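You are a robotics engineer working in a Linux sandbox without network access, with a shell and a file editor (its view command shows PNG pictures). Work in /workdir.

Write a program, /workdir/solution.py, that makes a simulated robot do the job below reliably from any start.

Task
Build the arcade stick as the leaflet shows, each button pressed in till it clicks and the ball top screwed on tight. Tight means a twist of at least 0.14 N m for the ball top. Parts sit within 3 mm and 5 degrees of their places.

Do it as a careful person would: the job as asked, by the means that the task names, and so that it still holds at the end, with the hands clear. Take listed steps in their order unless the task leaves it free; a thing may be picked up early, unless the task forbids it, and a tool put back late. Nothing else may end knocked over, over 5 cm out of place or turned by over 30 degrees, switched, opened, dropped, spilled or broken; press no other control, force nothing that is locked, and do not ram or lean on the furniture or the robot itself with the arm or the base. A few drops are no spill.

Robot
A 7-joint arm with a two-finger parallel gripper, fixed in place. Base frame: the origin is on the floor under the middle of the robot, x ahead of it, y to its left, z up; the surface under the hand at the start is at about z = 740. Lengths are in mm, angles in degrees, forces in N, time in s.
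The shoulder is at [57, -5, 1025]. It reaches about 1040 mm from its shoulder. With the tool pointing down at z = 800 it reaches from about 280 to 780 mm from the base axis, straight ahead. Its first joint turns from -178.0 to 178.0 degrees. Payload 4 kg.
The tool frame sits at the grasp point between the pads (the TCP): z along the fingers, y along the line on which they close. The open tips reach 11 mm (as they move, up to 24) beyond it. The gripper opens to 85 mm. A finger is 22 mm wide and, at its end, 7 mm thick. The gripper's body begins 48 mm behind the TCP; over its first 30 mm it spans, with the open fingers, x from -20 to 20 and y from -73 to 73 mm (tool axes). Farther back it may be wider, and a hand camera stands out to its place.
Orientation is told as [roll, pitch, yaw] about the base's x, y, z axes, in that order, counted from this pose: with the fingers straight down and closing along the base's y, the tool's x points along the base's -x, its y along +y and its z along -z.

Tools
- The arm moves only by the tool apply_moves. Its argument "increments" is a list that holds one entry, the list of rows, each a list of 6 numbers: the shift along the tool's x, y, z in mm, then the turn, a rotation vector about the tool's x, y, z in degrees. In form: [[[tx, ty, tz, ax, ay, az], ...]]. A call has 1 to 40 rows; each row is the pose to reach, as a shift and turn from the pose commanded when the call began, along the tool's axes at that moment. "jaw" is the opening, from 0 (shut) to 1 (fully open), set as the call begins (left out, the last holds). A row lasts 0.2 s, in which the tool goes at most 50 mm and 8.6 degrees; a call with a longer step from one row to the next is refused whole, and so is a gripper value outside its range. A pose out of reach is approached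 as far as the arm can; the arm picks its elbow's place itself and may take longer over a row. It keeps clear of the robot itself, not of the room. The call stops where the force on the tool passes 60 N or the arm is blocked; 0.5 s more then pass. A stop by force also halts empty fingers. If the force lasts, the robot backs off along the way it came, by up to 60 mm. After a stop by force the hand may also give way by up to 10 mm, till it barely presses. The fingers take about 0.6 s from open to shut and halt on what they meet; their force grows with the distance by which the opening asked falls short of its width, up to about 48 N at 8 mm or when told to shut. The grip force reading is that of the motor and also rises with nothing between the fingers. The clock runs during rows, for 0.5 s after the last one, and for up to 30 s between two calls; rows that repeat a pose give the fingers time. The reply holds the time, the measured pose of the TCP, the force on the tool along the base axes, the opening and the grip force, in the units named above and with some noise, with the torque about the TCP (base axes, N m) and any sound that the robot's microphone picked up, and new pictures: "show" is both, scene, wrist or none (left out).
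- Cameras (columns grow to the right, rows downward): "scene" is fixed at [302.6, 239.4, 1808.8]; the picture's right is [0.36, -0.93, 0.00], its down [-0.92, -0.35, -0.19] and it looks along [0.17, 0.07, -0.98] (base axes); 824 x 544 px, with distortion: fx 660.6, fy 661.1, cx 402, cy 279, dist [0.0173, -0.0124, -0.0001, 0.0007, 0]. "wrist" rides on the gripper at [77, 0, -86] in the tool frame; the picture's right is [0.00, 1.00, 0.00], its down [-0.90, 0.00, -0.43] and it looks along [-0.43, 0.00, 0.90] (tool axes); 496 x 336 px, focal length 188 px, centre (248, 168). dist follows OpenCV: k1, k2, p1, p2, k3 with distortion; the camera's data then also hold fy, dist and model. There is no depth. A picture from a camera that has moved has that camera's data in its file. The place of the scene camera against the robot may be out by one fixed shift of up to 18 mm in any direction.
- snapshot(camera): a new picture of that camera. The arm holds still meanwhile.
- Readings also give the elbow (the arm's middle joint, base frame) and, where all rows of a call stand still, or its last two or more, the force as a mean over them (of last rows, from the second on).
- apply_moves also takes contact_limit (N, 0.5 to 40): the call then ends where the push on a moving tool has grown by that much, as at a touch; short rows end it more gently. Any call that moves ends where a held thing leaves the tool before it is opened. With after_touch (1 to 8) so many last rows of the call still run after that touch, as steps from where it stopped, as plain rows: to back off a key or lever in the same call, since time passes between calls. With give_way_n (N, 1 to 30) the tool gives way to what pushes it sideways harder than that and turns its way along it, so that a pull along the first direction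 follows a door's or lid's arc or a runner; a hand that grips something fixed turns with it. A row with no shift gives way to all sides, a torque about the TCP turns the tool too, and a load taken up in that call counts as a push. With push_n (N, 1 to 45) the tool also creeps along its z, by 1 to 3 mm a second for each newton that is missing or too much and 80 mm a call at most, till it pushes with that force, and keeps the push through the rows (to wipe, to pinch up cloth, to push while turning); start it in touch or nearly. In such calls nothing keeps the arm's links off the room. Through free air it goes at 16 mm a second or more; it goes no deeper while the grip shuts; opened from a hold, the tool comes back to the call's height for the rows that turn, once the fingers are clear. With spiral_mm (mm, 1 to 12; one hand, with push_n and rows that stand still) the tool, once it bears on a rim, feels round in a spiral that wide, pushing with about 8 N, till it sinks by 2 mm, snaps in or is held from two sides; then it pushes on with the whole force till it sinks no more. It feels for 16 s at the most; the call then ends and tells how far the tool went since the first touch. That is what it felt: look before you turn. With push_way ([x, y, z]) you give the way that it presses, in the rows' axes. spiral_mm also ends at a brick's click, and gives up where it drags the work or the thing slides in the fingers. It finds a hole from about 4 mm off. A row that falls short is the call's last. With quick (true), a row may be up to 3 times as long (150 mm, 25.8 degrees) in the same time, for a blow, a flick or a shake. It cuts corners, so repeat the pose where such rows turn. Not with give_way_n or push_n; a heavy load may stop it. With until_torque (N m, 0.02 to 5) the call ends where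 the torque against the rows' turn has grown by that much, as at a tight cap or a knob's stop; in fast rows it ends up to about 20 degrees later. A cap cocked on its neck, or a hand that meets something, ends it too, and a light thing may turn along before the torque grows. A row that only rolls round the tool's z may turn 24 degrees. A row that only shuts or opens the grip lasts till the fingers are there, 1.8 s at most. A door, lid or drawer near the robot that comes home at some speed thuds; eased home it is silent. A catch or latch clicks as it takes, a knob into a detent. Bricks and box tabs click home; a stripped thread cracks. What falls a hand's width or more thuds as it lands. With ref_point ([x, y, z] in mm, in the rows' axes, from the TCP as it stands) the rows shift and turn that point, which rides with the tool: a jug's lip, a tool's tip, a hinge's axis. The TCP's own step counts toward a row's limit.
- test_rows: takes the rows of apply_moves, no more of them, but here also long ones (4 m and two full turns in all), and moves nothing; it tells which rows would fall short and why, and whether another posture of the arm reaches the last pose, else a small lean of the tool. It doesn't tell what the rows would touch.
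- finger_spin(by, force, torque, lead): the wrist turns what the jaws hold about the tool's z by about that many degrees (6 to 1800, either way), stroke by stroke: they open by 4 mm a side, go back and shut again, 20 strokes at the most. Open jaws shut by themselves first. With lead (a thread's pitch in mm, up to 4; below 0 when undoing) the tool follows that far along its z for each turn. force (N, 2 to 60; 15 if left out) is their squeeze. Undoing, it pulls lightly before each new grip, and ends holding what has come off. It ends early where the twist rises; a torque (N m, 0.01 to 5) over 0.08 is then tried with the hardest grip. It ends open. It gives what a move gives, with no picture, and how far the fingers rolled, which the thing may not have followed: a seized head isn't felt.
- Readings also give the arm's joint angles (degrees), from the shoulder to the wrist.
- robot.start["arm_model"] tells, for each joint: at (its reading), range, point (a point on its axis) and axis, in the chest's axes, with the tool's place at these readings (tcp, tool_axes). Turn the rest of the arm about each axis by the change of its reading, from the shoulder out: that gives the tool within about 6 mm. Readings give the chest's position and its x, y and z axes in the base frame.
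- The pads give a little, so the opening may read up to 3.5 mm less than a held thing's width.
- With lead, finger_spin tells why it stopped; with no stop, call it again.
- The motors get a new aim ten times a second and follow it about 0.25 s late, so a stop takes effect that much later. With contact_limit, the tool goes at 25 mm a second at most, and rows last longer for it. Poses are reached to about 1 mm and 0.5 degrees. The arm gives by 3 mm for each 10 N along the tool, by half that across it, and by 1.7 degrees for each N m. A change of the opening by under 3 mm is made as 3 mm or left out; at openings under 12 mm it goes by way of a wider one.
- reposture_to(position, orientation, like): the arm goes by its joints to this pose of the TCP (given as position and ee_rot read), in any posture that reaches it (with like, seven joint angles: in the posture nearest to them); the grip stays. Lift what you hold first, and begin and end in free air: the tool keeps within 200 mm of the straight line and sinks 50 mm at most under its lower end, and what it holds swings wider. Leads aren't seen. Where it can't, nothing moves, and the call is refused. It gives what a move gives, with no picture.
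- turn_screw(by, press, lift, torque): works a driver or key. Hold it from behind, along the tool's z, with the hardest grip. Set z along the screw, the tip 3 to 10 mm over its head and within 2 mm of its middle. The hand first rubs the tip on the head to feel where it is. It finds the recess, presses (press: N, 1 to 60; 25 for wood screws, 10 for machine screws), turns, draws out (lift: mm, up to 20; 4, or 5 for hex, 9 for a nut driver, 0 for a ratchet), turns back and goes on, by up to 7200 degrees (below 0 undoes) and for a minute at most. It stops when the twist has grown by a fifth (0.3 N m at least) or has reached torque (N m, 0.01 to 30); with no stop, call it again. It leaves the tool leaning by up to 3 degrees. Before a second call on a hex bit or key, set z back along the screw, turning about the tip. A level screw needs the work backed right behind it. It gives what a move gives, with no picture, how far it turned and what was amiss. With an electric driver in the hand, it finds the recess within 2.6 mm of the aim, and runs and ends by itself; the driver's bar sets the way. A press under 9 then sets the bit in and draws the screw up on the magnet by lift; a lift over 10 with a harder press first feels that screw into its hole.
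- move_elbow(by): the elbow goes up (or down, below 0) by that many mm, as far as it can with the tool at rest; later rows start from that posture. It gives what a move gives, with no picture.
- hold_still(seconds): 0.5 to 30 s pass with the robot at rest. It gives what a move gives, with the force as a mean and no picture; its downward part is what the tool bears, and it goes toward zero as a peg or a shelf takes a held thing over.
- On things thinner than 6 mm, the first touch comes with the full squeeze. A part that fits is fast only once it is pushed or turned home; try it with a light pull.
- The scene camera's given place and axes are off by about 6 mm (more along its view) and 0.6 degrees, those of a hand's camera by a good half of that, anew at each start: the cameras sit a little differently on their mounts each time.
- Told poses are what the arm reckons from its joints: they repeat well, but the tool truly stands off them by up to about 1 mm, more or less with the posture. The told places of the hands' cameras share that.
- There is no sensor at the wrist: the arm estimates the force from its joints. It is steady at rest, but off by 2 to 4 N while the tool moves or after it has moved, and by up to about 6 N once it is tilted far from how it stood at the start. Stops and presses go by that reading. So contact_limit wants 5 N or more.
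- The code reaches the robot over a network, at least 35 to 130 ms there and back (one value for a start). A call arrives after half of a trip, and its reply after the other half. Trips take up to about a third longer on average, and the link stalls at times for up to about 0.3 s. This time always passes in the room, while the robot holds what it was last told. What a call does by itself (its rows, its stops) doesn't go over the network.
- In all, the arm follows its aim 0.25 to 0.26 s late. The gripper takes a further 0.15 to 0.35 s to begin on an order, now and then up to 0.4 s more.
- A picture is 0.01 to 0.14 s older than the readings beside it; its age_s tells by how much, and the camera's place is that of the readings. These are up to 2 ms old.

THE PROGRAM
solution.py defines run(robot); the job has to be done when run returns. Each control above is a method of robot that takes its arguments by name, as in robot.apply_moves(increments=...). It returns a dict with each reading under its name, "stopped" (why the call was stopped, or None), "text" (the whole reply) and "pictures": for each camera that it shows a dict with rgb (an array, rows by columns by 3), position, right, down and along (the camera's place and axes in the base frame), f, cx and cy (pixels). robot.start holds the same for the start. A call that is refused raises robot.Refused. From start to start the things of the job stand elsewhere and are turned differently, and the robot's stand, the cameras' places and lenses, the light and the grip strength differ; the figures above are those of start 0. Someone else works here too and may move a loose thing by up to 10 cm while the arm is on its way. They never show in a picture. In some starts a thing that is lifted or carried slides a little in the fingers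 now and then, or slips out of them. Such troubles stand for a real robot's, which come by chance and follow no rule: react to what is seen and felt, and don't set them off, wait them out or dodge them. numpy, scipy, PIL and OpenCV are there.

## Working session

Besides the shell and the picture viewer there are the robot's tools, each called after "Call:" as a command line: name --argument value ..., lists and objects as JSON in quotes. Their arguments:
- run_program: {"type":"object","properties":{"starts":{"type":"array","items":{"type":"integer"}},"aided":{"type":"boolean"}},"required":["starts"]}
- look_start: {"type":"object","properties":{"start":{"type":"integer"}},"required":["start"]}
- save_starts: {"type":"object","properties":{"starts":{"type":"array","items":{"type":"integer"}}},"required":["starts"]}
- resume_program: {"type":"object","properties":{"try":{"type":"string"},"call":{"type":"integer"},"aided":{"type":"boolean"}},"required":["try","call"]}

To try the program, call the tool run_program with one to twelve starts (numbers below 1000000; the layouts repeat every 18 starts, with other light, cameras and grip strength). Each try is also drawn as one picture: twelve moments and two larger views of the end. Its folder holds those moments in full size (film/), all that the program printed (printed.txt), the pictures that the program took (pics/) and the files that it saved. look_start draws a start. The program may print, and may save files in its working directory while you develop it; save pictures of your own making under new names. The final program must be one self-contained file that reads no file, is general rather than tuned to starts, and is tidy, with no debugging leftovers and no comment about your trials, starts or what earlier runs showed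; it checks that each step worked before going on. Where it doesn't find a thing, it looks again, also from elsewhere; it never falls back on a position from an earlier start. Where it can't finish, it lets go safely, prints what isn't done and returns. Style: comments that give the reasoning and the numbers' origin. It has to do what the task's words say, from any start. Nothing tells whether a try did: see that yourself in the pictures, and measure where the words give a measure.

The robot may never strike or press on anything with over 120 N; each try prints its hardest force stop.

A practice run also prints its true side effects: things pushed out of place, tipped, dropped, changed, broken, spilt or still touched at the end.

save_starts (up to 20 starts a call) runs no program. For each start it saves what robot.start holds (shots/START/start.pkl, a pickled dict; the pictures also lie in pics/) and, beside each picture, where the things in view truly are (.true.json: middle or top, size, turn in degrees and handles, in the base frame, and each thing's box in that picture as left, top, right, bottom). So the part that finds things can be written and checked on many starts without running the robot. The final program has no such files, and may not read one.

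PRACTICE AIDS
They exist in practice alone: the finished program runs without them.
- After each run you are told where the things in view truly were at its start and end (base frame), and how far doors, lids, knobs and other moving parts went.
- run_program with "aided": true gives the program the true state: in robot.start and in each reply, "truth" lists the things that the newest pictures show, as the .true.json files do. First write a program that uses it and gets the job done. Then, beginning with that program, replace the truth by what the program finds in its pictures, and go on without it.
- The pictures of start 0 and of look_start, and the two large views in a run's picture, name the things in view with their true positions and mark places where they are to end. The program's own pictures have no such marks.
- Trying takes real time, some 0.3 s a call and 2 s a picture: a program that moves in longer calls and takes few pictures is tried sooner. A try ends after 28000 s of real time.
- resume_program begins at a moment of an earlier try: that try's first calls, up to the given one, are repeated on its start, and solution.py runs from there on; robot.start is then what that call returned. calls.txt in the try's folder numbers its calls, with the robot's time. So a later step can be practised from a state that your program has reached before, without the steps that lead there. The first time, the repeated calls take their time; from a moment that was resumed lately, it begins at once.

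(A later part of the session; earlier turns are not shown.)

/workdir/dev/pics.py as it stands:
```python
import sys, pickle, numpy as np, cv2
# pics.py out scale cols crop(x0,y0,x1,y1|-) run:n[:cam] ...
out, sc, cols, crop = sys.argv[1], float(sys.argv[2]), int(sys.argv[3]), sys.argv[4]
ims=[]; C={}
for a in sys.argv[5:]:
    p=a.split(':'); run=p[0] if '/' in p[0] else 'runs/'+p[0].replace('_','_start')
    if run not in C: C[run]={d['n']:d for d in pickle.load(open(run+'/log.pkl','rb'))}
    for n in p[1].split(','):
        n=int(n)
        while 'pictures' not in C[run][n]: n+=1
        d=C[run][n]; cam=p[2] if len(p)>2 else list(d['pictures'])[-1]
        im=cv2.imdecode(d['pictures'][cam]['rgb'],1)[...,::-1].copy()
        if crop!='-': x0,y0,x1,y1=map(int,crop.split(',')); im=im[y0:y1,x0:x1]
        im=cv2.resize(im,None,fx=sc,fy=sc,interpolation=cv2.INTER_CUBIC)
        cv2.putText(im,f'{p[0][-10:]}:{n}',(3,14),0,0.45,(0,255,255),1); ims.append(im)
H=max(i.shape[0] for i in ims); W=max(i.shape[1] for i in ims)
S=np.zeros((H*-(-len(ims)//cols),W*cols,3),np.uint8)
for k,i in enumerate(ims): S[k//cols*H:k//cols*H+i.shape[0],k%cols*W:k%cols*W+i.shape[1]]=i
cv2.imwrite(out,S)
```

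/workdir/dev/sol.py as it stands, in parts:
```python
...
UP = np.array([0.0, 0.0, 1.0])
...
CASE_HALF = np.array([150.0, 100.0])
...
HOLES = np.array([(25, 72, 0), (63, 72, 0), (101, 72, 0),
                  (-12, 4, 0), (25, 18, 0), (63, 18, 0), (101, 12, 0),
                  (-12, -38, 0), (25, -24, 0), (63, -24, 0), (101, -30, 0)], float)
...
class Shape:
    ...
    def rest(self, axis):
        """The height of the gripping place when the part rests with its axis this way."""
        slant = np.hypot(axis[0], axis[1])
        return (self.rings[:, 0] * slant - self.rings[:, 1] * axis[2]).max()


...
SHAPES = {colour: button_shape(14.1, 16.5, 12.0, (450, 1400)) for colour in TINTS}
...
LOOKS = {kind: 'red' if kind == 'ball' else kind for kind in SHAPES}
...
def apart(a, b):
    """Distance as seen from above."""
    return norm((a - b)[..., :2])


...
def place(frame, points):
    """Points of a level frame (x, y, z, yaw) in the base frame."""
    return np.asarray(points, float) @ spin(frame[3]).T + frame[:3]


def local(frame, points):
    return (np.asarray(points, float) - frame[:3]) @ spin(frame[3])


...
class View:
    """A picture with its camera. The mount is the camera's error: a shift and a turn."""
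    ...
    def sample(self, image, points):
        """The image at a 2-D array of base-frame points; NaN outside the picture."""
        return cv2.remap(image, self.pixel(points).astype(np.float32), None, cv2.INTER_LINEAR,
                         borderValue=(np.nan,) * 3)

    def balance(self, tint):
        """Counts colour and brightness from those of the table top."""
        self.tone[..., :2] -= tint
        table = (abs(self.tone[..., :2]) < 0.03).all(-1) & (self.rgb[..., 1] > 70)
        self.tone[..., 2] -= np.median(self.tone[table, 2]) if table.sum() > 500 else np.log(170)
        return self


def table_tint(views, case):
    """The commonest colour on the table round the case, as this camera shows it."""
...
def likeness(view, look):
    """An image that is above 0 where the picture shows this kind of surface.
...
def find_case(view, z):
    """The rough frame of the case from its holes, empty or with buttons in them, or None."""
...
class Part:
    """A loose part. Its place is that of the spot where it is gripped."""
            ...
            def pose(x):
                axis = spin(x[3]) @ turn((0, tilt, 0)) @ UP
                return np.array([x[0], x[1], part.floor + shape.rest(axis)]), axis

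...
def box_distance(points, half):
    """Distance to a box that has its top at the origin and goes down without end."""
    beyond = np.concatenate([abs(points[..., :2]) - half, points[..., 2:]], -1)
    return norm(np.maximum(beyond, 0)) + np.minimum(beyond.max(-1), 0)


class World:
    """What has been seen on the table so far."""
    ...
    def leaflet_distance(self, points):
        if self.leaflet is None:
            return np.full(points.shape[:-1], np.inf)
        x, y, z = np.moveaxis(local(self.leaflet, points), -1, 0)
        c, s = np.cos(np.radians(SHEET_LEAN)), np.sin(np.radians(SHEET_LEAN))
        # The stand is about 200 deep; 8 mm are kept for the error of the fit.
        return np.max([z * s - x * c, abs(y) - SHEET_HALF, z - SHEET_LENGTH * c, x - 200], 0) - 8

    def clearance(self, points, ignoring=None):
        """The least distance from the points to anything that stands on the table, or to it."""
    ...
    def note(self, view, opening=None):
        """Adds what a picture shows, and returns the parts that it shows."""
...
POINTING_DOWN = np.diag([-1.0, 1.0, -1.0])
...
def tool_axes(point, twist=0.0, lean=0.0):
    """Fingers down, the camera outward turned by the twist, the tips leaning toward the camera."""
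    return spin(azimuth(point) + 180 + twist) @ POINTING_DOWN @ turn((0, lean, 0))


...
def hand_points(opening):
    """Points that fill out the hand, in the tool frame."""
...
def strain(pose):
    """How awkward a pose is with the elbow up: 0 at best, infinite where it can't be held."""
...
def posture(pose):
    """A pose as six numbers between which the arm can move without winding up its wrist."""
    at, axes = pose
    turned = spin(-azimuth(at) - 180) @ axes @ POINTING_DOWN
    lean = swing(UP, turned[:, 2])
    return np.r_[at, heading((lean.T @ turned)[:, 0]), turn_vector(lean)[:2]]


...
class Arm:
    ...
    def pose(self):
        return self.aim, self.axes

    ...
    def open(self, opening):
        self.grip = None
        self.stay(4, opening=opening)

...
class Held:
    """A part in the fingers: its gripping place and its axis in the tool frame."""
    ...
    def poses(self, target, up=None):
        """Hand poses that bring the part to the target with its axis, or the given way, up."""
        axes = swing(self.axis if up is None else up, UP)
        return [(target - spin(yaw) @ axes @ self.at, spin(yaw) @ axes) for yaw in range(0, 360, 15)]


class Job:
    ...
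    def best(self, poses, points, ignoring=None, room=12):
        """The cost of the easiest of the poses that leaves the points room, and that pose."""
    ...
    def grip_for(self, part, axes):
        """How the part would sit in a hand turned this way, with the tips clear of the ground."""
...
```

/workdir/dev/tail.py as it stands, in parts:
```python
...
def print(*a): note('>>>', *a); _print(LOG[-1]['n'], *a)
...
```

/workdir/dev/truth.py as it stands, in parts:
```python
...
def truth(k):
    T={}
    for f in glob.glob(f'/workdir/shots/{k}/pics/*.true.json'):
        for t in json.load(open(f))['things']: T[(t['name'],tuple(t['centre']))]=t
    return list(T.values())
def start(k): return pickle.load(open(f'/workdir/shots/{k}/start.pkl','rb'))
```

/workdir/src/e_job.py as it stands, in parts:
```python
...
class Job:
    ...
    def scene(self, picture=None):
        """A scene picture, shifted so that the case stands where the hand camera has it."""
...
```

```bash
cd /workdir; python dev/slides.py runs/014_start* | cut -c1-170; for r in runs/014_start*; do echo $r $(grep -E 'SLEEVE_W|WASHER_SH|BALL_HEIGHT' $r/log.txt | cut -c1-18 | tr '\n' ' '); done
```

```text
== runs/014_start10
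   119 mount_button/put_in/travel green button green button slid [-0.7  0.  -1.9] tilt 0 4 w 32.8 32.8 
== runs/014_start11
   49 mount_button/put_in/line_up/travel white button white button slid [-0.8  0.2  1.9] tilt 0 1 w 27.4 26.2 
  MOVED 321 d_on/fetch/locate/examine/look_at/travel pedal carton [-257.0, 910.0, 800.0] 0 5 tcp [-40.7 815.1 824.6]
== runs/014_start12
   35 t_button/fetch/set_aside/put_down/travel white button white button slid [-1.3  1.4 -0. ] tilt 0 0 w 26.9 26.9 
   47 mount_button/put_in/feel/go white button white button slid [-0.2  1.5 -0.6] tilt 0 0 w 27.2 27.2 
   168 mount_button/fetch/grip/rise/go green button green button slid [-0.5  3.6  8.7] tilt 0 6 w 32.8 31.3 
   169 mount_button/put_in/line_up/travel green button green button slid [ 4.5 15.4 15.9] tilt 6 0 w 31.3 0.0 stopped in row 1: the held thing left the tool; the commande
   217 mount_button/put_in/travel red button red button slid [-0.8  1.8 -0.6] tilt 0 0 w 32.8 32.8 
== runs/014_start13
== runs/014_start14
  MOVED 29 mount_button/fetch/grip/travel white button [211.0, 434.0, 752.0] 0 90 tcp [135.1 481.6 820.9]
   38 mount_button/put_in/line_up/travel white button white button slid [ 0.2 -0.8 -1.9] tilt 0 7 w 26.9 26.3 
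  MOVED 81 mount_button/put_in/line_up/travel red button [453.0, 191.0, 758.0] 138 39 tcp [444.2 213.9 848.1]
   81 mount_button/put_in/line_up/travel red button red button slid [-4.6 24.1 65.6] tilt 0 138 w 32.8 0.0 stopped in row 6: the held thing left the tool; the commanded p
  MOVED 82 recover/rise/go red button [450.0, 199.0, 752.0] 180 10 tcp [443.9 214.  887.7]
   270 _button/fetch/set_aside/put_down/feel/go red button red button slid [1.2 0.6 8.1] tilt 180 175 w 32.8 29.1 stopped in row 8: the force on the tool changed by as mu
   406 _button/fetch/set_aside/put_down/feel/go red button red button slid [ 5.4  0.2 12.2] tilt 180 177 w 32.8 28.8 stopped in row 6: the force on the tool changed by as
== runs/014_start2
  MOVED 17 mount_button/put_in/line_up/travel white button [288.0, 333.0, 753.0] 1 22 tcp [291.9 323.  850.7]
   17 mount_button/put_in/line_up/travel white button white button slid [ 4.  -8.3 71. ] tilt 0 1 w 27.1 0.0 stopped in row 5: the held thing left the tool; the commanded
   74 mount_button/put_in/line_up/travel white button white button slid [-2.1 13.3 15.1] tilt 0 0 w 26.8 0.0 stopped in row 3: the held thing left the tool; the commanded
   85 mount_button/put_in/line_up/travel white button white button slid [-1.6 -0.3  0.1] tilt 0 0 w 26.8 26.8 
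   232 mount_button/put_in/feel/go yellow button yellow button slid [-1.6  0.5 -0.3] tilt 0 0 w 32.4 32.4 
  MOVED 242 d_on/fetch/locate/examine/look_at/travel green button [453.0, 393.0, 787.0] 0 93 tcp [542.1 414.6 831. ]
  MOVED 244 d_on/fetch/locate/examine/look_at/travel green button [361.0, 406.0, 787.0] 0 93 tcp [264.9 349.2 831. ]
  MOVED 335 d_on/fetch/locate/examine/look_at/travel pedal carton [-223.0, 949.0, 800.0] 0 9 tcp [-27.3 829.8 824.5]
== runs/014_start4
   182 on/put_in/line_up/find_case_again/travel red button red button slid [-0.  -0.7 -1. ] tilt 0 20 w 32.8 32.8 
   183 mount_button/put_in/line_up/travel red button red button slid [-0.7  0.4  0.7] tilt 20 0 w 32.8 32.8 
   184 on/put_in/line_up/find_case_again/travel red button red button slid [ 0.9 -0.6 -0.5] tilt 0 20 w 32.8 32.8 
   185 mount_button/put_in/line_up/travel red button red button slid [-0.8  0.3  0.2] tilt 20 0 w 32.8 32.8 
== runs/014_start5
   50 t_button/fetch/set_aside/put_down/travel white button white button slid [ 1.5 -1.   0.1] tilt 0 0 w 26.8 26.8 
   97 mount_button/put_in/line_up/travel yellow button yellow button slid [-0.2  1.3 -1.2] tilt 0 0 w 33.2 33.2 
   132 mount_button/put_in/travel blue button blue button slid [ 1.5 -0.5 -1.2] tilt 0 0 w 32.9 32.9 
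   149 mount_button/put_in/line_up/travel green button green button slid [ 0.6 -1.2 -1. ] tilt 0 0 w 33.2 33.2 
   167 mount_button/put_in/feel/go blue button blue button slid [ 0.7  1.2 -1. ] tilt 0 0 w 32.9 32.9 
   184 on/put_in/line_up/find_case_again/travel red button red button slid [-1.2  0.8 -1. ] tilt 0 20 w 33.2 33.2 
   185 mount_button/put_in/line_up/travel red button red button slid [ 1.2 -0.   0.4] tilt 20 0 w 33.2 33.2 
  MOVED 252 ad_on/fetch/locate/search/look_at/travel pedal carton [-156.0, 943.0, 800.0] 0 6 tcp [-76.3 723.4 909.6]
== runs/014_start6
  MOVED 3 survey/calibrate/look_at/travel arcade stick case [465.0, 353.0, 784.0] 0 83 tcp [526.5 362.  877.4]
== runs/014_start7
  MOVED 68 mount_button/fetch/grip/go green button [254.0, 252.0, 752.0] 0 61 tcp [368.2 146.9 812.8]
   109 on/put_in/line_up/find_case_again/travel green button green button slid [-0.4  0.2 -0.6] tilt 0 5 w 33.3 33.3 
   110 mount_button/put_in/line_up/travel green button green button slid [ 0.2  0.2 -0.1] tilt 5 0 w 33.3 33.3 
   160 on/put_in/line_up/find_case_again/travel blue button blue button slid [ 0.3  0.4 -0.2] tilt 0 5 w 33.3 33.3 
   161 mount_button/put_in/line_up/travel blue button blue button slid [-0.7 -0.4 -0.4] tilt 5 0 w 33.3 33.3 
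   162 on/put_in/line_up/find_case_again/travel blue button blue button slid [ 0.2 -0.1 -0.5] tilt 0 5 w 33.3 33.3 
   163 mount_button/put_in/line_up/travel blue button blue button slid [0.8 0.8 0.5] tilt 5 1 w 33.3 33.3 
   164 on/put_in/line_up/find_case_again/travel blue button blue button slid [-0.4 -0.9  0.2] tilt 1 5 w 33.3 33.3 
   197 on/put_in/line_up/find_case_again/travel red button red button slid [-0.6  0.4 -0.4] tilt 0 20 w 32.8 32.8 
   198 mount_button/put_in/line_up/travel red button red button slid [-0.2 -0.4 -0.3] tilt 20 0 w 32.8 32.8 
== runs/014_start8
  MOVED 16 mount_button/put_in/line_up/travel white button [351.0, 252.0, 752.0] 0 342 tcp [526.7 -99.6 843.7]
  MOVED 27 tton/fetch/locate/examine/look_at/travel white button [688.0, 195.0, 752.0] 0 331 tcp [688.1 196.7 826.9]
  MOVED 43 tton/fetch/locate/examine/look_at/travel white button [411.0, 233.0, 752.0] 0 368 tcp [347.3 255.3 827.4]
   88 mount_button/put_in/feel/go yellow button yellow button slid [-0.9 -1.  -0.9] tilt 4 4 w 33.3 33.3 
   121 mount_button/put_in/line_up/travel blue button blue button slid [-1.7 -0.  -0.1] tilt 0 0 w 32.7 32.7 
  MOVED 193 mount_button/put_in/line_up/travel white button [552.0, -143.0, 787.0] 0 38 tcp [ 441.1 -129.5  842.3]
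   194 on/put_in/line_up/find_case_again/travel red button red button slid [-1.3  0.4  0.3] tilt 0 15 w 33.3 33.3 
   195 mount_button/put_in/line_up/travel red button red button slid [ 0.  -0.4 -0.6] tilt 15 0 w 33.3 33.3 
   196 on/put_in/line_up/find_case_again/travel red button red button slid [0.5 0.7 0.5] tilt 0 15 w 33.3 33.3 
   197 mount_button/put_in/line_up/travel red button red button slid [-0.9 -0.3 -0. ] tilt 15 0 w 33.3 33.3 
== runs/014_start9
  MOVED 3 survey/calibrate/look_at/travel arcade stick case [479.0, 461.0, 784.0] 0 92 tcp [414.3 401.4 876.8]
   22 mount_button/put_in/line_up/travel white button white button slid [-0.1  0.2 -1. ] tilt 0 3 w 27.3 27.3 
   65 mount_button/put_in/push/stay white button white button slid [0.  0.6 0.5] tilt 1 4 w 26.7 26.7 stopped in row 4: it sank and bears again, or is held from two sides
runs/014_start10 SLEEVE_WIDTH 9.8 SLEEVE_WIDTH 12.2 WASHER_SHARE 1.00 BALL_HEIGHT 43.983
runs/014_start11 SLEEVE_WIDTH 8.7 SLEEVE_WIDTH 7.7 SLEEVE_WIDTH 8.1 SLEEVE_WIDTH 9.0
runs/014_start12 SLEEVE_WIDTH 10.6 WASHER_SHARE 1.00 BALL_HEIGHT 44.577
runs/014_start13
runs/014_start14
runs/014_start2 SLEEVE_WIDTH 0.0 SLEEVE_WIDTH 0.0 SLEEVE_WIDTH 8.3 SLEEVE_WIDTH 7.4
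runs/014_start4 SLEEVE_WIDTH 0.0 SLEEVE_WIDTH 10.1 WASHER_SHARE 1.00 BALL_HEIGHT 44.462
runs/014_start5 SLEEVE_WIDTH 9.4 SLEEVE_WIDTH 9.4 SLEEVE_WIDTH 9.6 SLEEVE_WIDTH 10.0
runs/014_start6 SLEEVE_WIDTH 0.1 SLEEVE_WIDTH 0.2 SLEEVE_WIDTH 10.7 WASHER_SHARE 1.00 BALL_HEIGHT 44.360
runs/014_start7 SLEEVE_WIDTH 11.2 WASHER_SHARE 1.00 BALL_HEIGHT 44.490
runs/014_start8 SLEEVE_WIDTH 10.3 WASHER_SHARE 1.00 BALL_HEIGHT 44.352
runs/014_start9 SLEEVE_WIDTH 10.0 SLEEVE_WIDTH 10.0 SLEEVE_WIDTH 10.5 WASHER_SHARE 1.00 BALL_HEIGHT 44.477
```

```bash
cd /workdir; grep -B3 'missed the sleeve' runs/014_start[246]/log.txt | grep 'grip/stay' | cut -c1-200; grep -h -B6 'no button in' runs/014_start{2,9,13}/log.txt | grep -E 'feel' | cut -c1-200;  grep -B8 'met something' runs/014_start13/log.txt | tail -n 9| cut -c1-200
```

```text
runs/014_start2/log.txt-  260 576.2 fetch/set_aside/grip/stay [156.5, 361.4, 769.9] F [-1.7, -0.5, 0.8] w 0.0 q [-27, 128, -35, 12, -63]  
runs/014_start2/log.txt-  271 607.2 fetch/set_aside/grip/stay [149.0, 371.1, 770.0] F [0.3, -1.0, -0.1] w 0.0 q [-30, 126, -40, 13, -54]  
runs/014_start4/log.txt-  225 495.2 fetch/set_aside/grip/stay [595.3, -8.3, 769.2] F [0.0, 2.2, 0.1] w 0.0 q [5, 62, -20, 77, -29]  
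runs/014_start6/log.txt-  222 490.5 thread_on/fetch/grip/stay [556.8, 42.6, 779.7] F [-1.0, 1.3, -1.7] w 0.0 q [2, 95, -2, 41, 2]  
runs/014_start6/log.txt-  235 523.5 fetch/set_aside/grip/stay [574.3, 13.0, 768.8] F [-1.6, -0.4, 0.2] w 0.0 q [0, 64, -18, 79, -30]  
  48 121.4 mount_button/put_in/feel/go [491.3, 429.3, 824.4] F [0.3, -1.7, -0.6] w 26.8 q [-19, 67, 18, 62, 49]  
  53 129.6 mount_button/press/feel/go [491.2, 430.1, 824.8] F [-1.5, -2.6, 6.0] w 0.0 q [-19, 66, 17, 63, 49]  
  156 343.4 mount_button/put_in/feel/go [476.5, 359.0, 824.2] F [0.0, -1.1, -0.2] w 32.9 q [-22, 83, 15, 52, 52]  
  161 351.5 mount_button/press/feel/go [476.4, 361.4, 824.8] F [-2.9, -1.6, 6.5] w 0.0 q [-20, 81, 18, 55, 49]  
  43 108.9 mount_button/put_in/feel/go [455.2, 548.5, 824.2] F [0.2, -0.8, 0.2] w 26.7 q [1, 78, -6, 33, 12]  
  48 117.3 mount_button/press/feel/go [458.7, 554.7, 825.4] F [-0.2, -2.0, 5.7] w 0.0 q [4, 40, -4, 76, 8]  
  84 198.2 mount_button/put_in/feel/go [468.6, 453.3, 823.7] F [0.0, -1.1, 1.6] w 33.2 q [2, 66, -1, 62, 5]  
  89 206.3 mount_button/press/feel/go [469.7, 454.3, 825.2] F [-1.0, -1.6, 7.0] w 0.0 q [1, 65, -1, 62, 4]  
  195 425.2 mount_button/put_in/feel/go [536.5, 492.7, 825.7] F [0.7, -1.7, -0.2] w 32.7 q [-22, 60, 8, 54, 46]  
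  200 433.4 mount_button/press/feel/go [536.8, 498.1, 825.2] F [-0.2, -1.9, 6.0] w 0.0 q [-10, 37, 10, 78, 42]  
  205 442.3 mount_button/press/feel/go [535.6, 498.0, 825.1] F [-0.4, -1.0, 6.4] w 0.0 q [-3, 38, 3, 77, -2]  
  221 474.2 mount_button/put_in/feel/go [562.2, 521.6, 825.5] F [2.3, -1.3, -0.1] w 32.7 q [-15, 41, 9, 67, 28]  
  226 482.5 mount_button/press/feel/go [564.9, 528.0, 826.3] F [-0.2, -0.6, 6.8] w 0.0 q [-14, 27, 10, 79, 28]  
  54 121.1 mount_button/put_in/feel/go [619.0, 441.1, 824.7] F [-0.5, -0.1, -0.7] w 26.8 q [24, 48, -10, 64, -52]  
  59 129.1 mount_button/press/feel/go [627.6, 438.8, 825.2] F [0.5, -2.1, 6.2] w 0.0 q [19, 32, -14, 78, -49]  
  64 138.7 mount_button/press/feel/go [627.1, 441.2, 825.2] F [0.1, -1.3, 5.8] w 0.0 q [8, 37, -8, 73, 3]  
  107 231.7 mount_button/look_at/travel [531.7, 456.1, 869.2] F [0.0, -1.4, -0.4] w 85.2 q [6, 48, -4, 75, 2]  
SHOWS_BUTTON False (4, 'yellow')
  108 233.9 locate/examine/look_at/travel [597.3, 570.3, 823.9] F [0.6, -2.2, 0.2] w 85.2 q [5, 33, -5, 63, 2]  
FIT_PART yellow [612.  584.5 757.8] [0. 0. 1.] views 1 misfit 0.30 lead 0.26 TRUE yellow button d=[ 0.  -0.5 -5.8] tilt 0 yaw 15.0
  109 237.5 fetch/set_aside/grip/travel [612.0, 572.3, 816.3] F [1.1, -1.0, -0.1] w 70.5 q [-28, 48, -12, 45, 69]  
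REFIT_PLACE yellow [611.6 583.6 757.8] TRUE yellow button d=[ 0.4  0.4 -5.8] tilt 0 yaw 15.0
  110 238.9 fetch/set_aside/grip/go [611.2, 571.8, 807.0] F [0.8, -2.3, 2.4] w 47.2 q [-28, 48, -12, 44, 70]  
  111 242.2 set_aside/grip/feel/go [613.1, 572.5, 778.3] F [3.1, 0.3, 2.0] w 47.2 q [-28, 48, -12, 42, 70] stopped in row 12: the force on the tool changed by as much as was ask 
>>> button 5 (yellow): the fingers met something on the way down to the yellow part
```

```bash
cd /workdir; python - <<'E'
import pickle
for r,lo,hi in (('11',316,324),('2',330,337),('5',248,254)):
    L=pickle.load(open(f'runs/014_start{r}/log.pkl','rb'))
    for d in L:
        if lo<=d['n']<=hi and d.get('truth'):
            print(r,d['n'],d.get('position'),[(t['centre'],t['size'],t['yaw']) for t in d['truth'] if 'pedal' in t['name']])
E
python dev/pics.py /tmp/a.png 0.9 3 - 014_11:321 014_2:335,258,269 014_4:222 014_6:219,232 014_13:108,109; grep -hE 'FIT_PART sleeve' runs/014_start*/log.txt | cut -c1-150
```

```text
11 316 [72.5, 400.1, 909.8] []
11 317 [-52.2, 384.7, 909.9] []
11 318 [-102.2, 557.4, 909.9] [([-255.0, 905.0, 800.0], [340.0, 130.0, 120.0], 136.0)]
11 319 [-145.1, 707.8, 909.2] [([-255.0, 905.0, 800.0], [340.0, 130.0, 120.0], 136.0)]
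11 320 [-40.8, 814.7, 824.2] [([-255.0, 905.0, 800.0], [340.0, 130.0, 120.0], 136.0)]
11 321 [-40.7, 815.1, 824.6] [([-257.0, 910.0, 800.0], [340.0, 130.0, 120.0], 137.0)]
11 322 [82.9, 736.3, 908.2] []
11 323 [78.2, 580.0, 910.0] []
11 324 None []
2 330 [191.2, 613.5, 830.6] []
2 331 [85.0, 579.1, 911.0] []
2 332 [91.2, 735.8, 908.4] []
2 333 [-137.6, 709.8, 908.1] [([-220.0, 940.0, 800.0], [340.0, 130.0, 120.0], 136.0)]
2 334 [-27.1, 829.8, 823.9] [([-220.0, 940.0, 800.0], [340.0, 130.0, 120.0], 136.0)]
2 335 [-27.3, 829.8, 824.5] [([-223.0, 949.0, 800.0], [340.0, 130.0, 120.0], 137.0)]
2 336 [4.5, 853.3, 819.1] [([-223.0, 949.0, 800.0], [340.0, 130.0, 120.0], 137.0)]
2 337 [4.6, 853.1, 819.3] [([-223.0, 949.0, 800.0], [340.0, 130.0, 120.0], 137.0)]
5 248 [133.1, 461.1, 830.5] []
5 249 [133.6, 461.2, 830.7] []
5 250 [39.4, 814.0, 824.6] [([-149.0, 940.0, 800.0], [340.0, 130.0, 120.0], 136.0)]
5 251 [39.9, 814.7, 824.5] [([-150.0, 942.0, 800.0], [340.0, 130.0, 120.0], 136.0)]
5 252 [-76.3, 723.4, 909.6] [([-156.0, 943.0, 800.0], [340.0, 130.0, 120.0], 135.0)]
5 253 [-47.3, 569.6, 911.1] []
5 254 [-13.6, 392.8, 910.8] []
FIT_PART sleeve [145.1 691.3 758.7] [0. 0. 1.] views 1 misfit 0.15 lead 0.67 TRUE shaft sleeve d=[-0.1 -0.3 -5.7] tilt 0 yaw 61.0
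FIT_PART sleeve [233.  518.6 759.6] [0. 0. 1.] views 1 misfit 0.30 lead 0.59 TRUE shaft sleeve d=[-1.  -0.6 -6.6] tilt 0 yaw -111.0
FIT_PART sleeve [169.3 621.  759.2] [0. 0. 1.] views 1 misfit 0.20 lead 0.64 TRUE shaft sleeve d=[-0.3  1.  -6.2] tilt 0 yaw 143.0
FIT_PART sleeve [256.7 252.7 746.6] [ 0.7 -0.7  0. ] views 1 misfit 1.31 lead 0.11 TRUE green button d=[104.3 153.3  40.4] tilt 0 yaw -57.0
FIT_PART sleeve [153.4 364.7 746.6] [ 0.7 -0.7  0. ] views 1 misfit 1.28 lead 0.48 TRUE blue button d=[243.6  25.3  40.4] tilt 0 yaw 158.0
FIT_PART sleeve [143.9 376.2 746.6] [ 0.8 -0.7  0. ] views 1 misfit 1.20 lead 0.50 TRUE blue button d=[253.1  13.8  40.4] tilt 0 yaw 158.0
FIT_PART sleeve [336.3 678.8 760.3] [0. 0. 1.] views 1 misfit 0.26 lead 0.81 TRUE shaft sleeve d=[-0.3  1.2 -7.3] tilt 0 yaw 63.0
FIT_PART sleeve [592.6  -5.  745.5] [ 0.7 -0.7  0. ] views 1 misfit 1.11 lead 0.06 TRUE yellow button d=[-40.6 301.   41.5] tilt 0 yaw 131.0
FIT_PART sleeve [139.6 570.1 759.1] [0. 0. 1.] views 1 misfit 0.20 lead 0.67 TRUE shaft sleeve d=[ 0.4 -0.1 -6.1] tilt 0 yaw 104.0
FIT_PART sleeve [295.3 697.4 760.2] [0. 0. 1.] views 1 misfit 0.99 lead 0.14 TRUE shaft sleeve d=[ 0.7  3.6 -7.2] tilt 0 yaw 143.0
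FIT_PART sleeve [296.5 700.7 760.2] [0. 0. 1.] views 2 misfit 0.93 lead 0.58 TRUE shaft sleeve d=[-0.5  0.3 -7.2] tilt 0 yaw 143.0
FIT_PART sleeve [556.4  42.3 758.9] [0. 0. 1.] views 1 misfit 1.08 lead 0.26 TRUE green button d=[-80.4 272.7  28.1] tilt 0 yaw 144.0
FIT_PART sleeve [570.1  18.1 745.2] [ 0.7 -0.7  0. ] views 1 misfit 1.06 lead 0.23 TRUE green button d=[-94.1 296.9  41.8] tilt 0 yaw 144.0
FIT_PART sleeve [171.4 513.  758.9] [0. 0. 1.] views 1 misfit 0.18 lead 0.61 TRUE shaft sleeve d=[-0.4 -1.  -5.9] tilt 0 yaw 98.0
FIT_PART sleeve [541.9 389.9 760. ] [0. 0. 1.] views 1 misfit 1.11 lead 0.23 TRUE shaft sleeve d=[ 5.1  3.1 -7. ] tilt 0 yaw -120.0
FIT_PART sleeve [546.1 393.4 760. ] [0. 0. 1.] views 2 misfit 1.11 lead 0.54 TRUE shaft sleeve d=[ 0.9 -0.4 -7. ] tilt 0 yaw -120.0
FIT_PART sleeve [596.  128.4 758.9] [0. 0. 1.] views 1 misfit 0.16 lead 0.66 TRUE shaft sleeve d=[ 0.   0.6 -5.9] tilt 0 yaw 23.0
FIT_PART sleeve [207.8 577.6 759.8] [0. 0. 1.] views 1 misfit 0.16 lead 0.72 TRUE shaft sleeve d=[ 0.2 -0.6 -6.8] tilt 0 yaw -70.0
```

View /tmp/a.png

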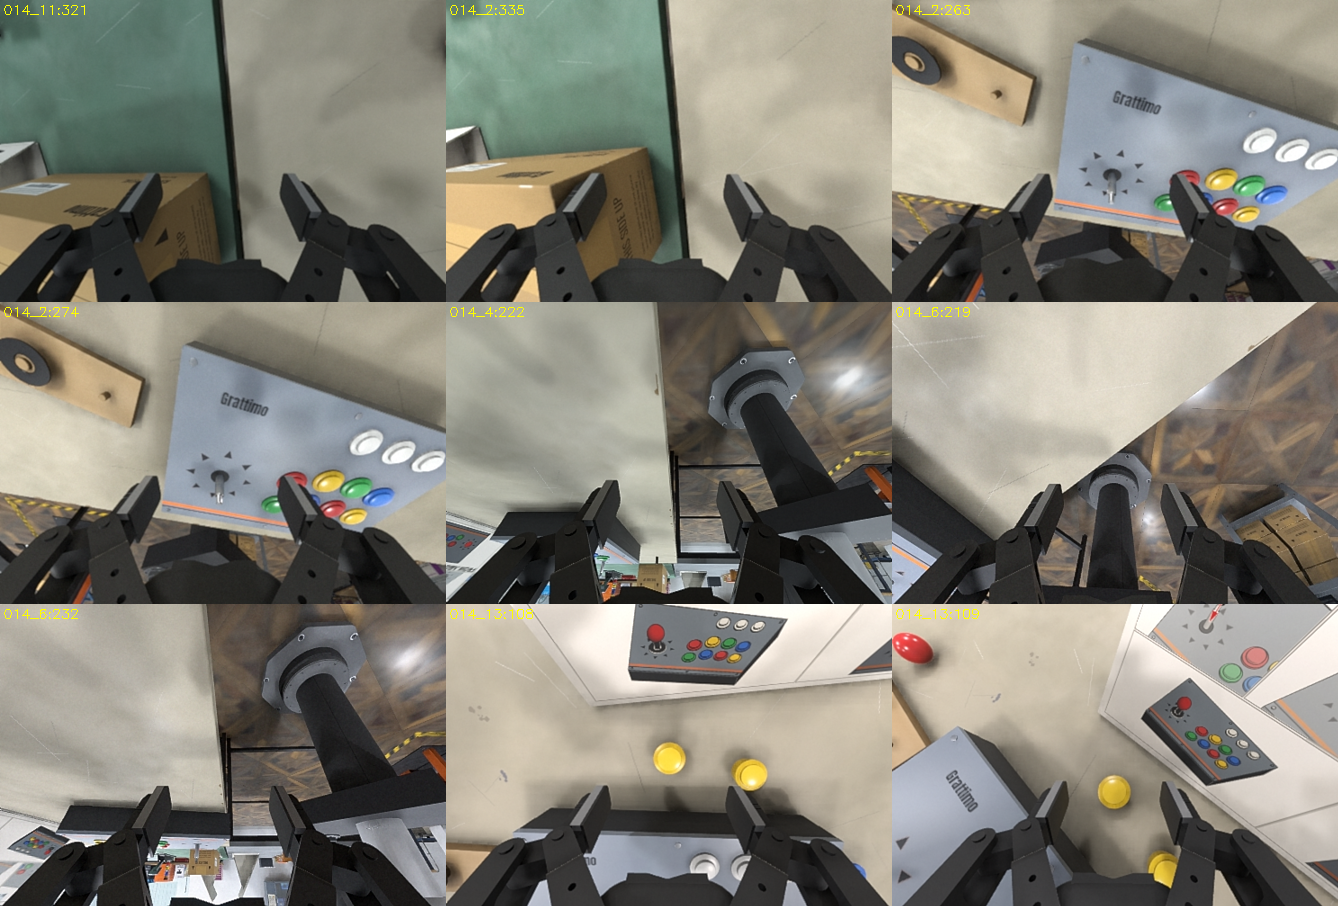

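```bash
cd /workdir; cat dev/t1.py dev/truth.py; cat > dev/t2.py <<'E'
import sys; sys.path.insert(0,'/workdir/dev')
from sol import *
from truth import truth, start
ims=[]
for k in map(int,sys.argv[1:]):
    S=start(k); T=truth(k)
    v=View(S['pictures']['scene']); case=find_case(v,792.)
    if case is None: print(k,'no case'); continue
    v.balance(table_tint([v],case)); w=World(case)
    bare=v.sample(likeness(v,'table'),w.CELLS+740*UP)>0
    im=np.nan_to_num(v.sample(v.rgb,w.CELLS+740*UP)).astype(np.uint8)[...,::-1]//2
    im[bare]=200
    op=ndimage.binary_opening(bare,np.ones((3,3)))
    lab,_=ndimage.label(op); near=apart(w.CELLS,case[:3])<260
    ids=[i for i in np.unique(lab[near]) if i]
    reg=np.isin(lab,ids); im[reg]=255
    pts=np.float32(w.CELLS[reg][:,:2]); hull=cv2.convexHull(pts)
    ds=[cv2.pointPolygonTest(hull,tuple(map(float,t['centre'][:2])),True) for t in T if any(x in t['name'] for x in ('button','sleeve','washer','ball'))]
    print(k,np.sort(ds)[:3].round(),np.round(cv2.minAreaRect(pts)[1]),round(cv2.minAreaRect(pts)[2]))
    im=np.ascontiguousarray(im); cv2.polylines(im,[((hull[:,0]+(900,1000))/10).astype(np.int32)[:,::-1]],True,(0,0,255))
    ims.append(im[::-1,::-1][:150])
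while len(ims)%6: ims.append(ims[0]*0)
cv2.imwrite('/tmp/a.png',np.vstack([np.hstack(ims[i:i+6]) for i in range(0,len(ims),6)]))
E
python dev/t2.py $(seq 0 35)
```

```text
import sys,time; sys.path.insert(0,'/workdir/dev')
from sol import *
from truth import *
np.set_printoptions(precision=2,suppress=True,linewidth=200)
N={'ball top':'red','shaft sleeve':'sleeve','dust washer':'washer'}
for k in map(int,sys.argv[1:]):
    s=start(k); T=truth(k); c=[t for t in T if 'case' in t['name']][0]; case=np.array([*c['centre'][:2],791.,c['yaw']])
    out=f'{k}: '; t0=time.time()
    for cam in ('wrist','scene'):
        v=View(s['pictures'][cam]); f=find_case(v,792); out+=f"{cam[0]} {None if f is None else (f-case)[[0,1,3]].round()} "
    w=World(case); v.balance(table_tint([v],case))
    if f is not None: v.origin=v.origin+case[:3]*(1,1,0)-f[:3]*(1,1,0)
    L,fit=find_leaflet(v,case); w.leaflet=L; col=read_colours(v,L)
    out+=f"L{L[[0,1,3]].round()} {fit:.2f} {''.join(x[0] for x in col) if col else None} "
    seen=w.note(v); vis={tuple(t['centre']) for t in json.load(open(f'/workdir/shots/{k}/pics/000_scene.true.json'))['things'] if 'box' in t}
    used=[];err=[]
    for t in T:
        n=N.get(t['name'],t['name'].split()[0])
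        if n not in SHAPES: continue
        m=[p for p in w.parts if p.look==n and apart(p.at,np.array(t['centre']))<35]
        if m: used+=m; err.append(apart(m[0].at,np.array(t['centre'])))
        elif tuple(t['centre']) in vis: out+=f"MISS {n} "
    out+=f"err {max(err):.0f} "+' '.join(f"FALSE {p.look}{v.pixel(p.at).round()}" for p in w.parts if p not in used)+(' noblock' if w.block is None else '')
    (('MISS' in out) or ('FALSE' in out) or 'nobl' in out) and print(k,out[out.index('L[')+20:])
import json,glob,numpy as np,pickle
def truth(k):
    T={}
    for f in glob.glob(f'/workdir/shots/{k}/pics/*.true.json'):
        for t in json.load(open(f))['things']: T[(t['name'],tuple(t['centre']))]=t
    return list(T.values())
def start(k): return pickle.load(open(f'/workdir/shots/{k}/start.pkl','rb'))
0 [31. 41. 42.] [ 735. 1174.] 45
1 [20. 45. 99.] [ 693. 1160.] 45
2 [-15.  44.  59.] [ 700. 1138.] 45
3 [37. 59. 71.] [ 672. 1188.] 45
4 [55. 59. 68.] [ 711. 1152.] 46
5 [ 83. 109. 113.] [ 707. 1175.] 44
6 [60. 80. 81.] [ 714. 1174.] 45
7 [45. 49. 52.] [ 719. 1191.] 43
8 [64. 65. 72.] [1190.  740.] 90
9 [ 93.  97. 112.] [ 716. 1190.] 44
10 [66. 81. 87.] [ 707. 1181.] 45
11 [ 69.  74. 105.] [ 714. 1188.] 45
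12 [ 77.  88. 116.] [ 714. 1195.] 45
13 [52. 64. 74.] [ 700. 1202.] 45
14 [61. 61. 66.] [ 742. 1188.] 45
15 [55. 65. 88.] [ 735. 1188.] 45
16 [49. 74. 78.] [ 683. 1152.] 44
17 no case
18 [29. 41. 42.] [ 714. 1124.] 45
19 [ 55.  81. 127.] [ 714. 1202.] 45
20 [14. 45. 64.] [ 718. 1189.] 46
21 [66. 88. 99.] [ 721. 1216.] 45
22 [60. 65. 80.] [ 709. 1183.] 45
23 [ 99. 122. 127.] [ 714. 1188.] 45
24 [40. 59. 66.] [ 707. 1181.] 45
25 [68. 73. 74.] [ 741. 1091.] 44
26 [45. 50. 55.] [ 720. 1170.] 0
27 [ 82. 102. 115.] [ 721. 1195.] 45
28 [52. 66. 76.] [ 700. 1202.] 45
29 [33. 40. 46.] [ 742. 1181.] 45
30 [ 70.  86. 109.] [ 721. 1202.] 45
31 [56. 70. 80.] [ 709. 1184.] 45
32 [-290. -223. -151.] [714. 778.] 45
33 [40. 62. 81.] [ 742. 1181.] 45
34 [66. 85. 90.] [ 693. 1167.] 45
35 [36. 42. 47.] [ 721. 1181.] 45
```

View /tmp/a.png

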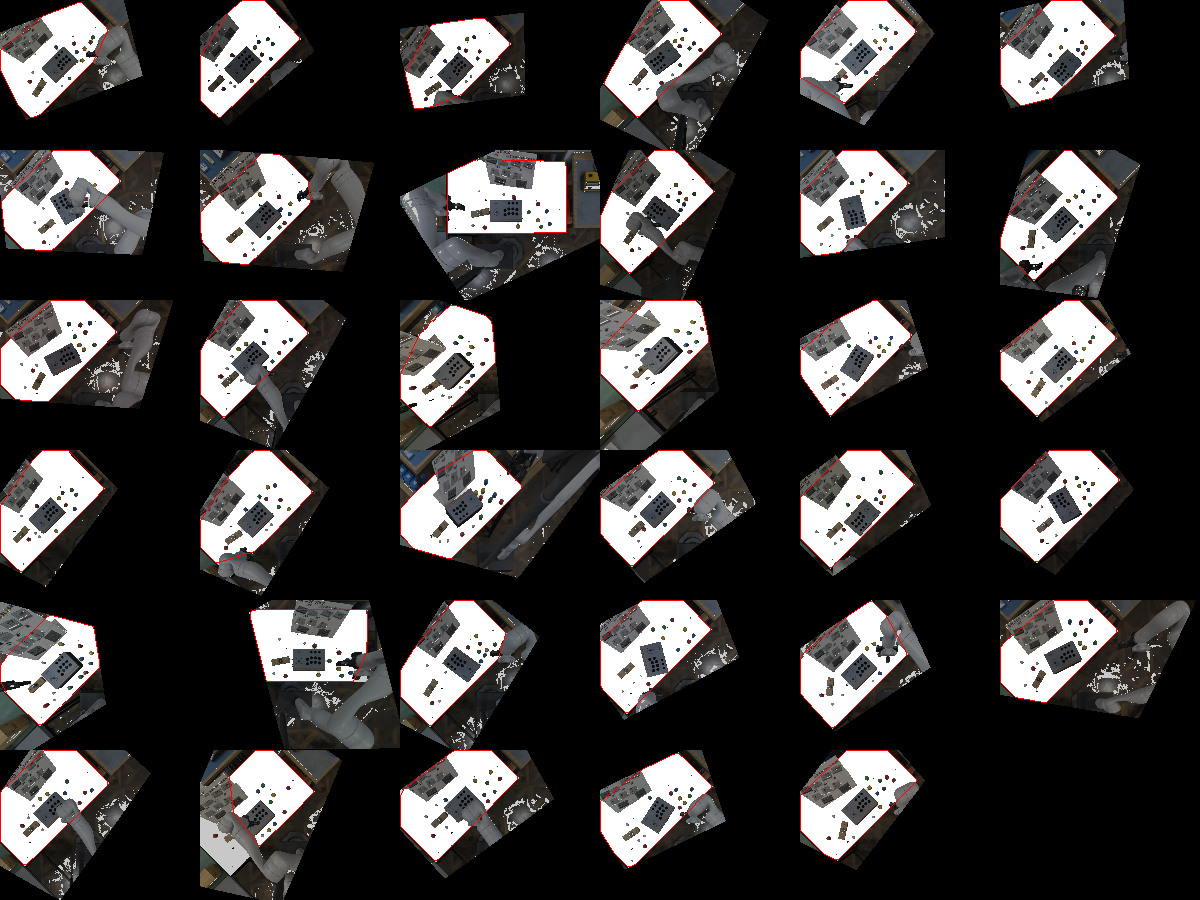

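```bash
cd /workdir; cat > dev/rp.py <<'E'
import sys,pickle,copy; sys.path.insert(0,'/workdir/dev')
from sol import *
np.set_printoptions(precision=1,suppress=True,linewidth=200)
_L={}
def log(run):
    run=run if '/' in run else '/workdir/runs/'+run.replace('_','_start')
    if run not in _L: _L[run]={d['n']:d for d in pickle.load(open(run+'/log.pkl','rb'))}
    return _L[run]
def pic(d,cam='wrist'):
    p=dict(d['pictures'][cam]); p['rgb']=cv2.imdecode(p['rgb'],1); return p
def view(d,cam='wrist'):
    s=d['state']; return View(pic(d,cam),s['mount'] if cam=='wrist' else np.zeros(6)).balance(s['tints'][cam])
N={'ball top':'ball','shaft sleeve':'sleeve','dust washer':'washer'}
def job(d,parts=True):
    class R: start=d
    j=Job(R); s=d['state']; j.mount,j.tints=s['mount'],s['tints']; j.world=w=World(s['case'].copy()); w.leaflet=s['leaflet']; w.filled=dict(s['filled'])
    if s['held']: j.held=Held(*s['held'])
    for t in (d.get('truth') or []) if parts else []:
        k=N.get(t['name'],t['name'].split()[0])
        if k in SHAPES and t['centre'][2]<770: w.parts.append(Part(LOOKS[k],np.r_[t['centre'][:2],w.table+(22 if k=='washer' else SHAPES[k].rest(UP))],w.table+21*(k=='washer'),[],k))
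    return j
def axes_of(d): return Rotation.from_euler('xyz',d['ee_rot'],degrees=True).as_matrix()@POINTING_DOWN
E
cat > /tmp/t.py <<'E'
from rp import *
L=log('014_13'); d=L[109]; j=job(d); w=j.world
p=min(w.parts,key=lambda p:apart(p.at,np.array([612,584,0])))
e=L[111]; A=axes_of(e); at=np.array(e['position']); print(posture((at,A)), A[:,2], e['wrist_torque'])
P=hand_points(47); Q=P@A.T+at
g=box_distance(local(w.case,Q),CASE_HALF); i=np.argsort(g)[:3]; print(g[i],P[i], w.leaflet_distance(Q).min())
target=place(w.case,HOLES[4]+13*UP)
for t in (-30,-15,0,15,30):
  for lean in (15,20,25,30):
    ax=tool_axes(p.at,t,lean); h=j.grip_for(p,ax); pose=(p.at-ax@h.at,ax)
    print(t,lean,round(strain(pose),1),round(strain((pose[0]+45*UP,ax)),1),round(w.clearance(hand_points(47)@ax.T+pose[0],p),1),round(j.best(h.poses(target),hand_points(39),p)[0],1))
E
PYTHONPATH=dev python /tmp/t.py; sed -n '/^  8[5-9] /,/^  93 /p' runs/014_start13/log.txt | cut -c1-190
```

```text
  85 180.7 mount_button/press/travel [496.3, 471.4, 846.8] F [-0.7, -0.8, -0.2] w 39.6 q [7, 55, -6, 70, 1]  
  86 182.4 mount_button/press/stay [496.3, 471.4, 846.7] F [-0.7, -0.8, -0.2] w 0.0 q [7, 55, -6, 70, 1]  
  87 185.4 mount_button/press/feel/go [497.0, 471.6, 824.8] F [-1.0, 0.3, -0.6] w 0.0 q [7, 56, -6, 67, 2] stopped in row 10: the force on the tool changed by as much as was ask 
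  88 186.7 mount_button/press/push/stay [497.1, 471.7, 823.2] F [-5.3, -8.7, 24.1] w 0.0 q [7, 56, -6, 67, 1]  {'heard': 'snap'}
  89 187.9 mount_button/press/rise/go [496.5, 471.2, 861.5] F [-0.5, -0.1, -0.1] w 0.0 q [7, 53, -5, 72, 1]  
  90 189.8 locate/examine/look_at/travel [600.9, 570.1, 825.1] F [-0.5, -1.1, 0.9] w 85.2 q [6, 32, -7, 64, 2]  
FIT_PART yellow [611.8 584.3 757.8] [0. 0. 1.] views 1 misfit 0.31 lead 0.25 TRUE yellow button d=[ 0.2 -0.3 -5.8] tilt 0 yaw 15.0
  91 193.4 fetch/set_aside/grip/travel [612.7, 572.2, 817.7] F [1.8, -0.6, 0.8] w 70.5 q [-27, 48, -13, 45, 70]  
REFIT_PLACE yellow [611.5 583.6 757.8] TRUE yellow button d=[ 0.5  0.4 -5.8] tilt 0 yaw 15.0
  92 194.9 fetch/set_aside/grip/go [611.8, 570.9, 807.5] F [1.1, -0.2, 0.4] w 47.2 q [-27, 48, -13, 44, 70]  
  93 197.9 set_aside/grip/feel/go [613.8, 572.1, 777.9] F [3.7, 0.2, 6.9] w 47.2 q [-28, 47, -13, 42, 72]  Traceback (most recent call last):
  File "/tmp/t.py", line 1, in <module>
    from rp import *
  File "/workdir/dev/rp.py", line 2, in <module>
    from sol import *
  File "/workdir/dev/sol.py", line 14, in <module>
    import cv2
ModuleNotFoundError: No module named 'cv2'
```

```bash
cd /workdir; cat > py <<'E'
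#!/bin/sh
PYTHONPATH=/workdir/dev:$PYTHONPATH exec python "$@"
E
chmod +x py; ./py /tmp/t.py; python dev/pics.py /tmp/a.png 1 2 - 014_13:109; ls runs/014_start13/film | tail -3
```

```text
[613.1 572.5 778.3  45.2 -28.4  28. ] [-0.   0.6 -0.8] [-0.18, 0.68, 0.08]
[0.9 6.6 6.9] [[-13.  -55.5 -23.5]
 [-13.  -55.5 -35.5]
 [-13.  -46.5 -35.5]] 34.328432050817675
-30 15 inf inf 13.2 2.4
-30 20 0.3 0.6 12.4 3.1
-30 25 0.2 0.2 11.6 3.9
-30 30 0.2 0.2 9.5 4.7
-15 15 2.4 inf 13.2 2.4
-15 20 0.0 0.0 12.4 3.1
-15 25 0.1 0.0 11.6 3.9
-15 30 0.1 0.1 10.9 4.7
0 15 1.6 2.7 13.2 2.4
0 20 0.0 0.0 12.4 3.1
0 25 0.0 0.0 11.6 3.9
0 30 0.0 0.0 10.9 4.7
15 15 2.4 inf 13.2 2.4
15 20 0.0 0.0 12.4 3.1
15 25 0.1 0.0 11.6 3.9
15 30 0.1 0.1 10.9 4.7
30 15 inf inf 13.2 2.4
30 20 0.3 0.6 12.4 3.1
30 25 0.2 0.2 11.1 3.9
30 30 0.2 0.2 8.7 4.7
09_174s.png
10_208s.png
11_242s.png
```

```bash
cd /workdir; cat > dev/falses.py <<'E'
from rp import *
# sightings in all logged pictures that match no true thing
for run in sys.argv[1:]:
    L=log(run); out=[]; T=None; w=None; n_ok=0
    for n,d in L.items():
        T=d.get('truth') or T
        if 'pictures' not in d or 'state' not in d or len(d['state']['tints'])<2 or d['state']['leaflet'] is None or d['state']['held']: continue
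        if not any(x in d['tag'] for x in ('scene','examine','search','grip')): continue
        s=d['state']
        if w is None: w=World(s['case'])
        w.case,w.leaflet,w.filled=s['case'],s['leaflet'],s['filled']
        for cam in d['pictures']:
            v=view(d,cam)
            for p in w.note(v,d['gripper_width'] if cam=='wrist' else None):
                m=[t for t in T if LOOKS.get(N.get(t['name'],t['name'].split()[0]))==p.look and apart(np.array(t['centre']),p.at)<(25 if cam=='scene' else 12)]
                if m: n_ok+=1
                else: out.append(f"{n}{cam[0]}:{p.look}{p.at[:2].round().astype(int).tolist()}")
    print(run,n_ok,len(out),' '.join(out[:14]))
E
./py dev/falses.py 014_13 014_2 014_4 014_6
```

```text
014_13 36 4 8s:red[330, 781] 8s:sleeve[804, 517] 8s:white[409, 718] 28w:white[122, 543]
014_2 144 54 8s:blue[717, 254] 8s:sleeve[707, -68] 8s:sleeve[425, 655] 8s:washer[753, -168] 8s:yellow[698, 324] 21w:white[175, 332] 40w:white[230, 287] 62w:sleeve[168, 355] 63w:sleeve[114, 406] 64s:blue[717, 254] 64s:sleeve[701, -75] 64s:sleeve[228, 329] 64s:yellow[698, 324] 66s:blue[717, 254]
014_4 70 17 8s:sleeve[823, -141] 66w:sleeve[394, 196] 156w:sleeve[540, 59] 174w:sleeve[590, 15] 175w:white[642, -56] 195w:sleeve[522, 88] 196w:white[195, 401] 213w:white[373, 213] 217w:white[416, 160] 218w:white[605, -16] 220w:sleeve[591, 0] 220w:white[652, -64] 222w:washer[533, -125] 222w:white[546, -122]
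014_6 59 26 13s:blue[745, 133] 13s:blue[677, 97] 13s:green[793, 211] 13s:green[531, 83] 13s:red[760, 326] 13s:red[600, 136] 13s:red[173, 554] 13s:sleeve[746, 390] 13s:sleeve[637, 494] 13s:washer[329, 526] 13s:white[510, 560] 13s:white[369, 644] 13s:yellow[735, 53] 13s:yellow[713, 186]
```

```bash
cd /workdir; cat > /tmp/t.py <<'E'
from rp import *
L=log('014_13'); d=L[109]; j=job(d,False); w=j.world; w.filled={}
w.note(j.scene(pic(L[0],'scene')))
for n in range(1,91):
    e=L[n]
    if 'pictures' not in e: continue
    e['state']['tints']=d['state']['tints']; e['state']['mount']=d['state']['mount']
    if e['name']=='snapshot': w.note(j.scene(pic(e,'scene')))
    elif 'calibrate' in e['tag'] or 'examine' in e['tag'] or 'grip' in e['tag']: w.note(view(e),e['gripper_width'])
for p in w.parts:
    if apart(p.at,np.array([612,584,0]))<170: print(p.look,p.at,round(p.seen_from))
print(w.block, w.leaflet)
E
./py /tmp/t.py
```

```text
yellow [663.1 513.6 757.8] 248
yellow [602.3 605.2 757.8] 1208
white [541.9 646.5 757.8] 175
yellow [610.9 584.1 757.8] 176
[313.4 671.  750.7 133.3] [754.  551.4 738.7  52.4]
```

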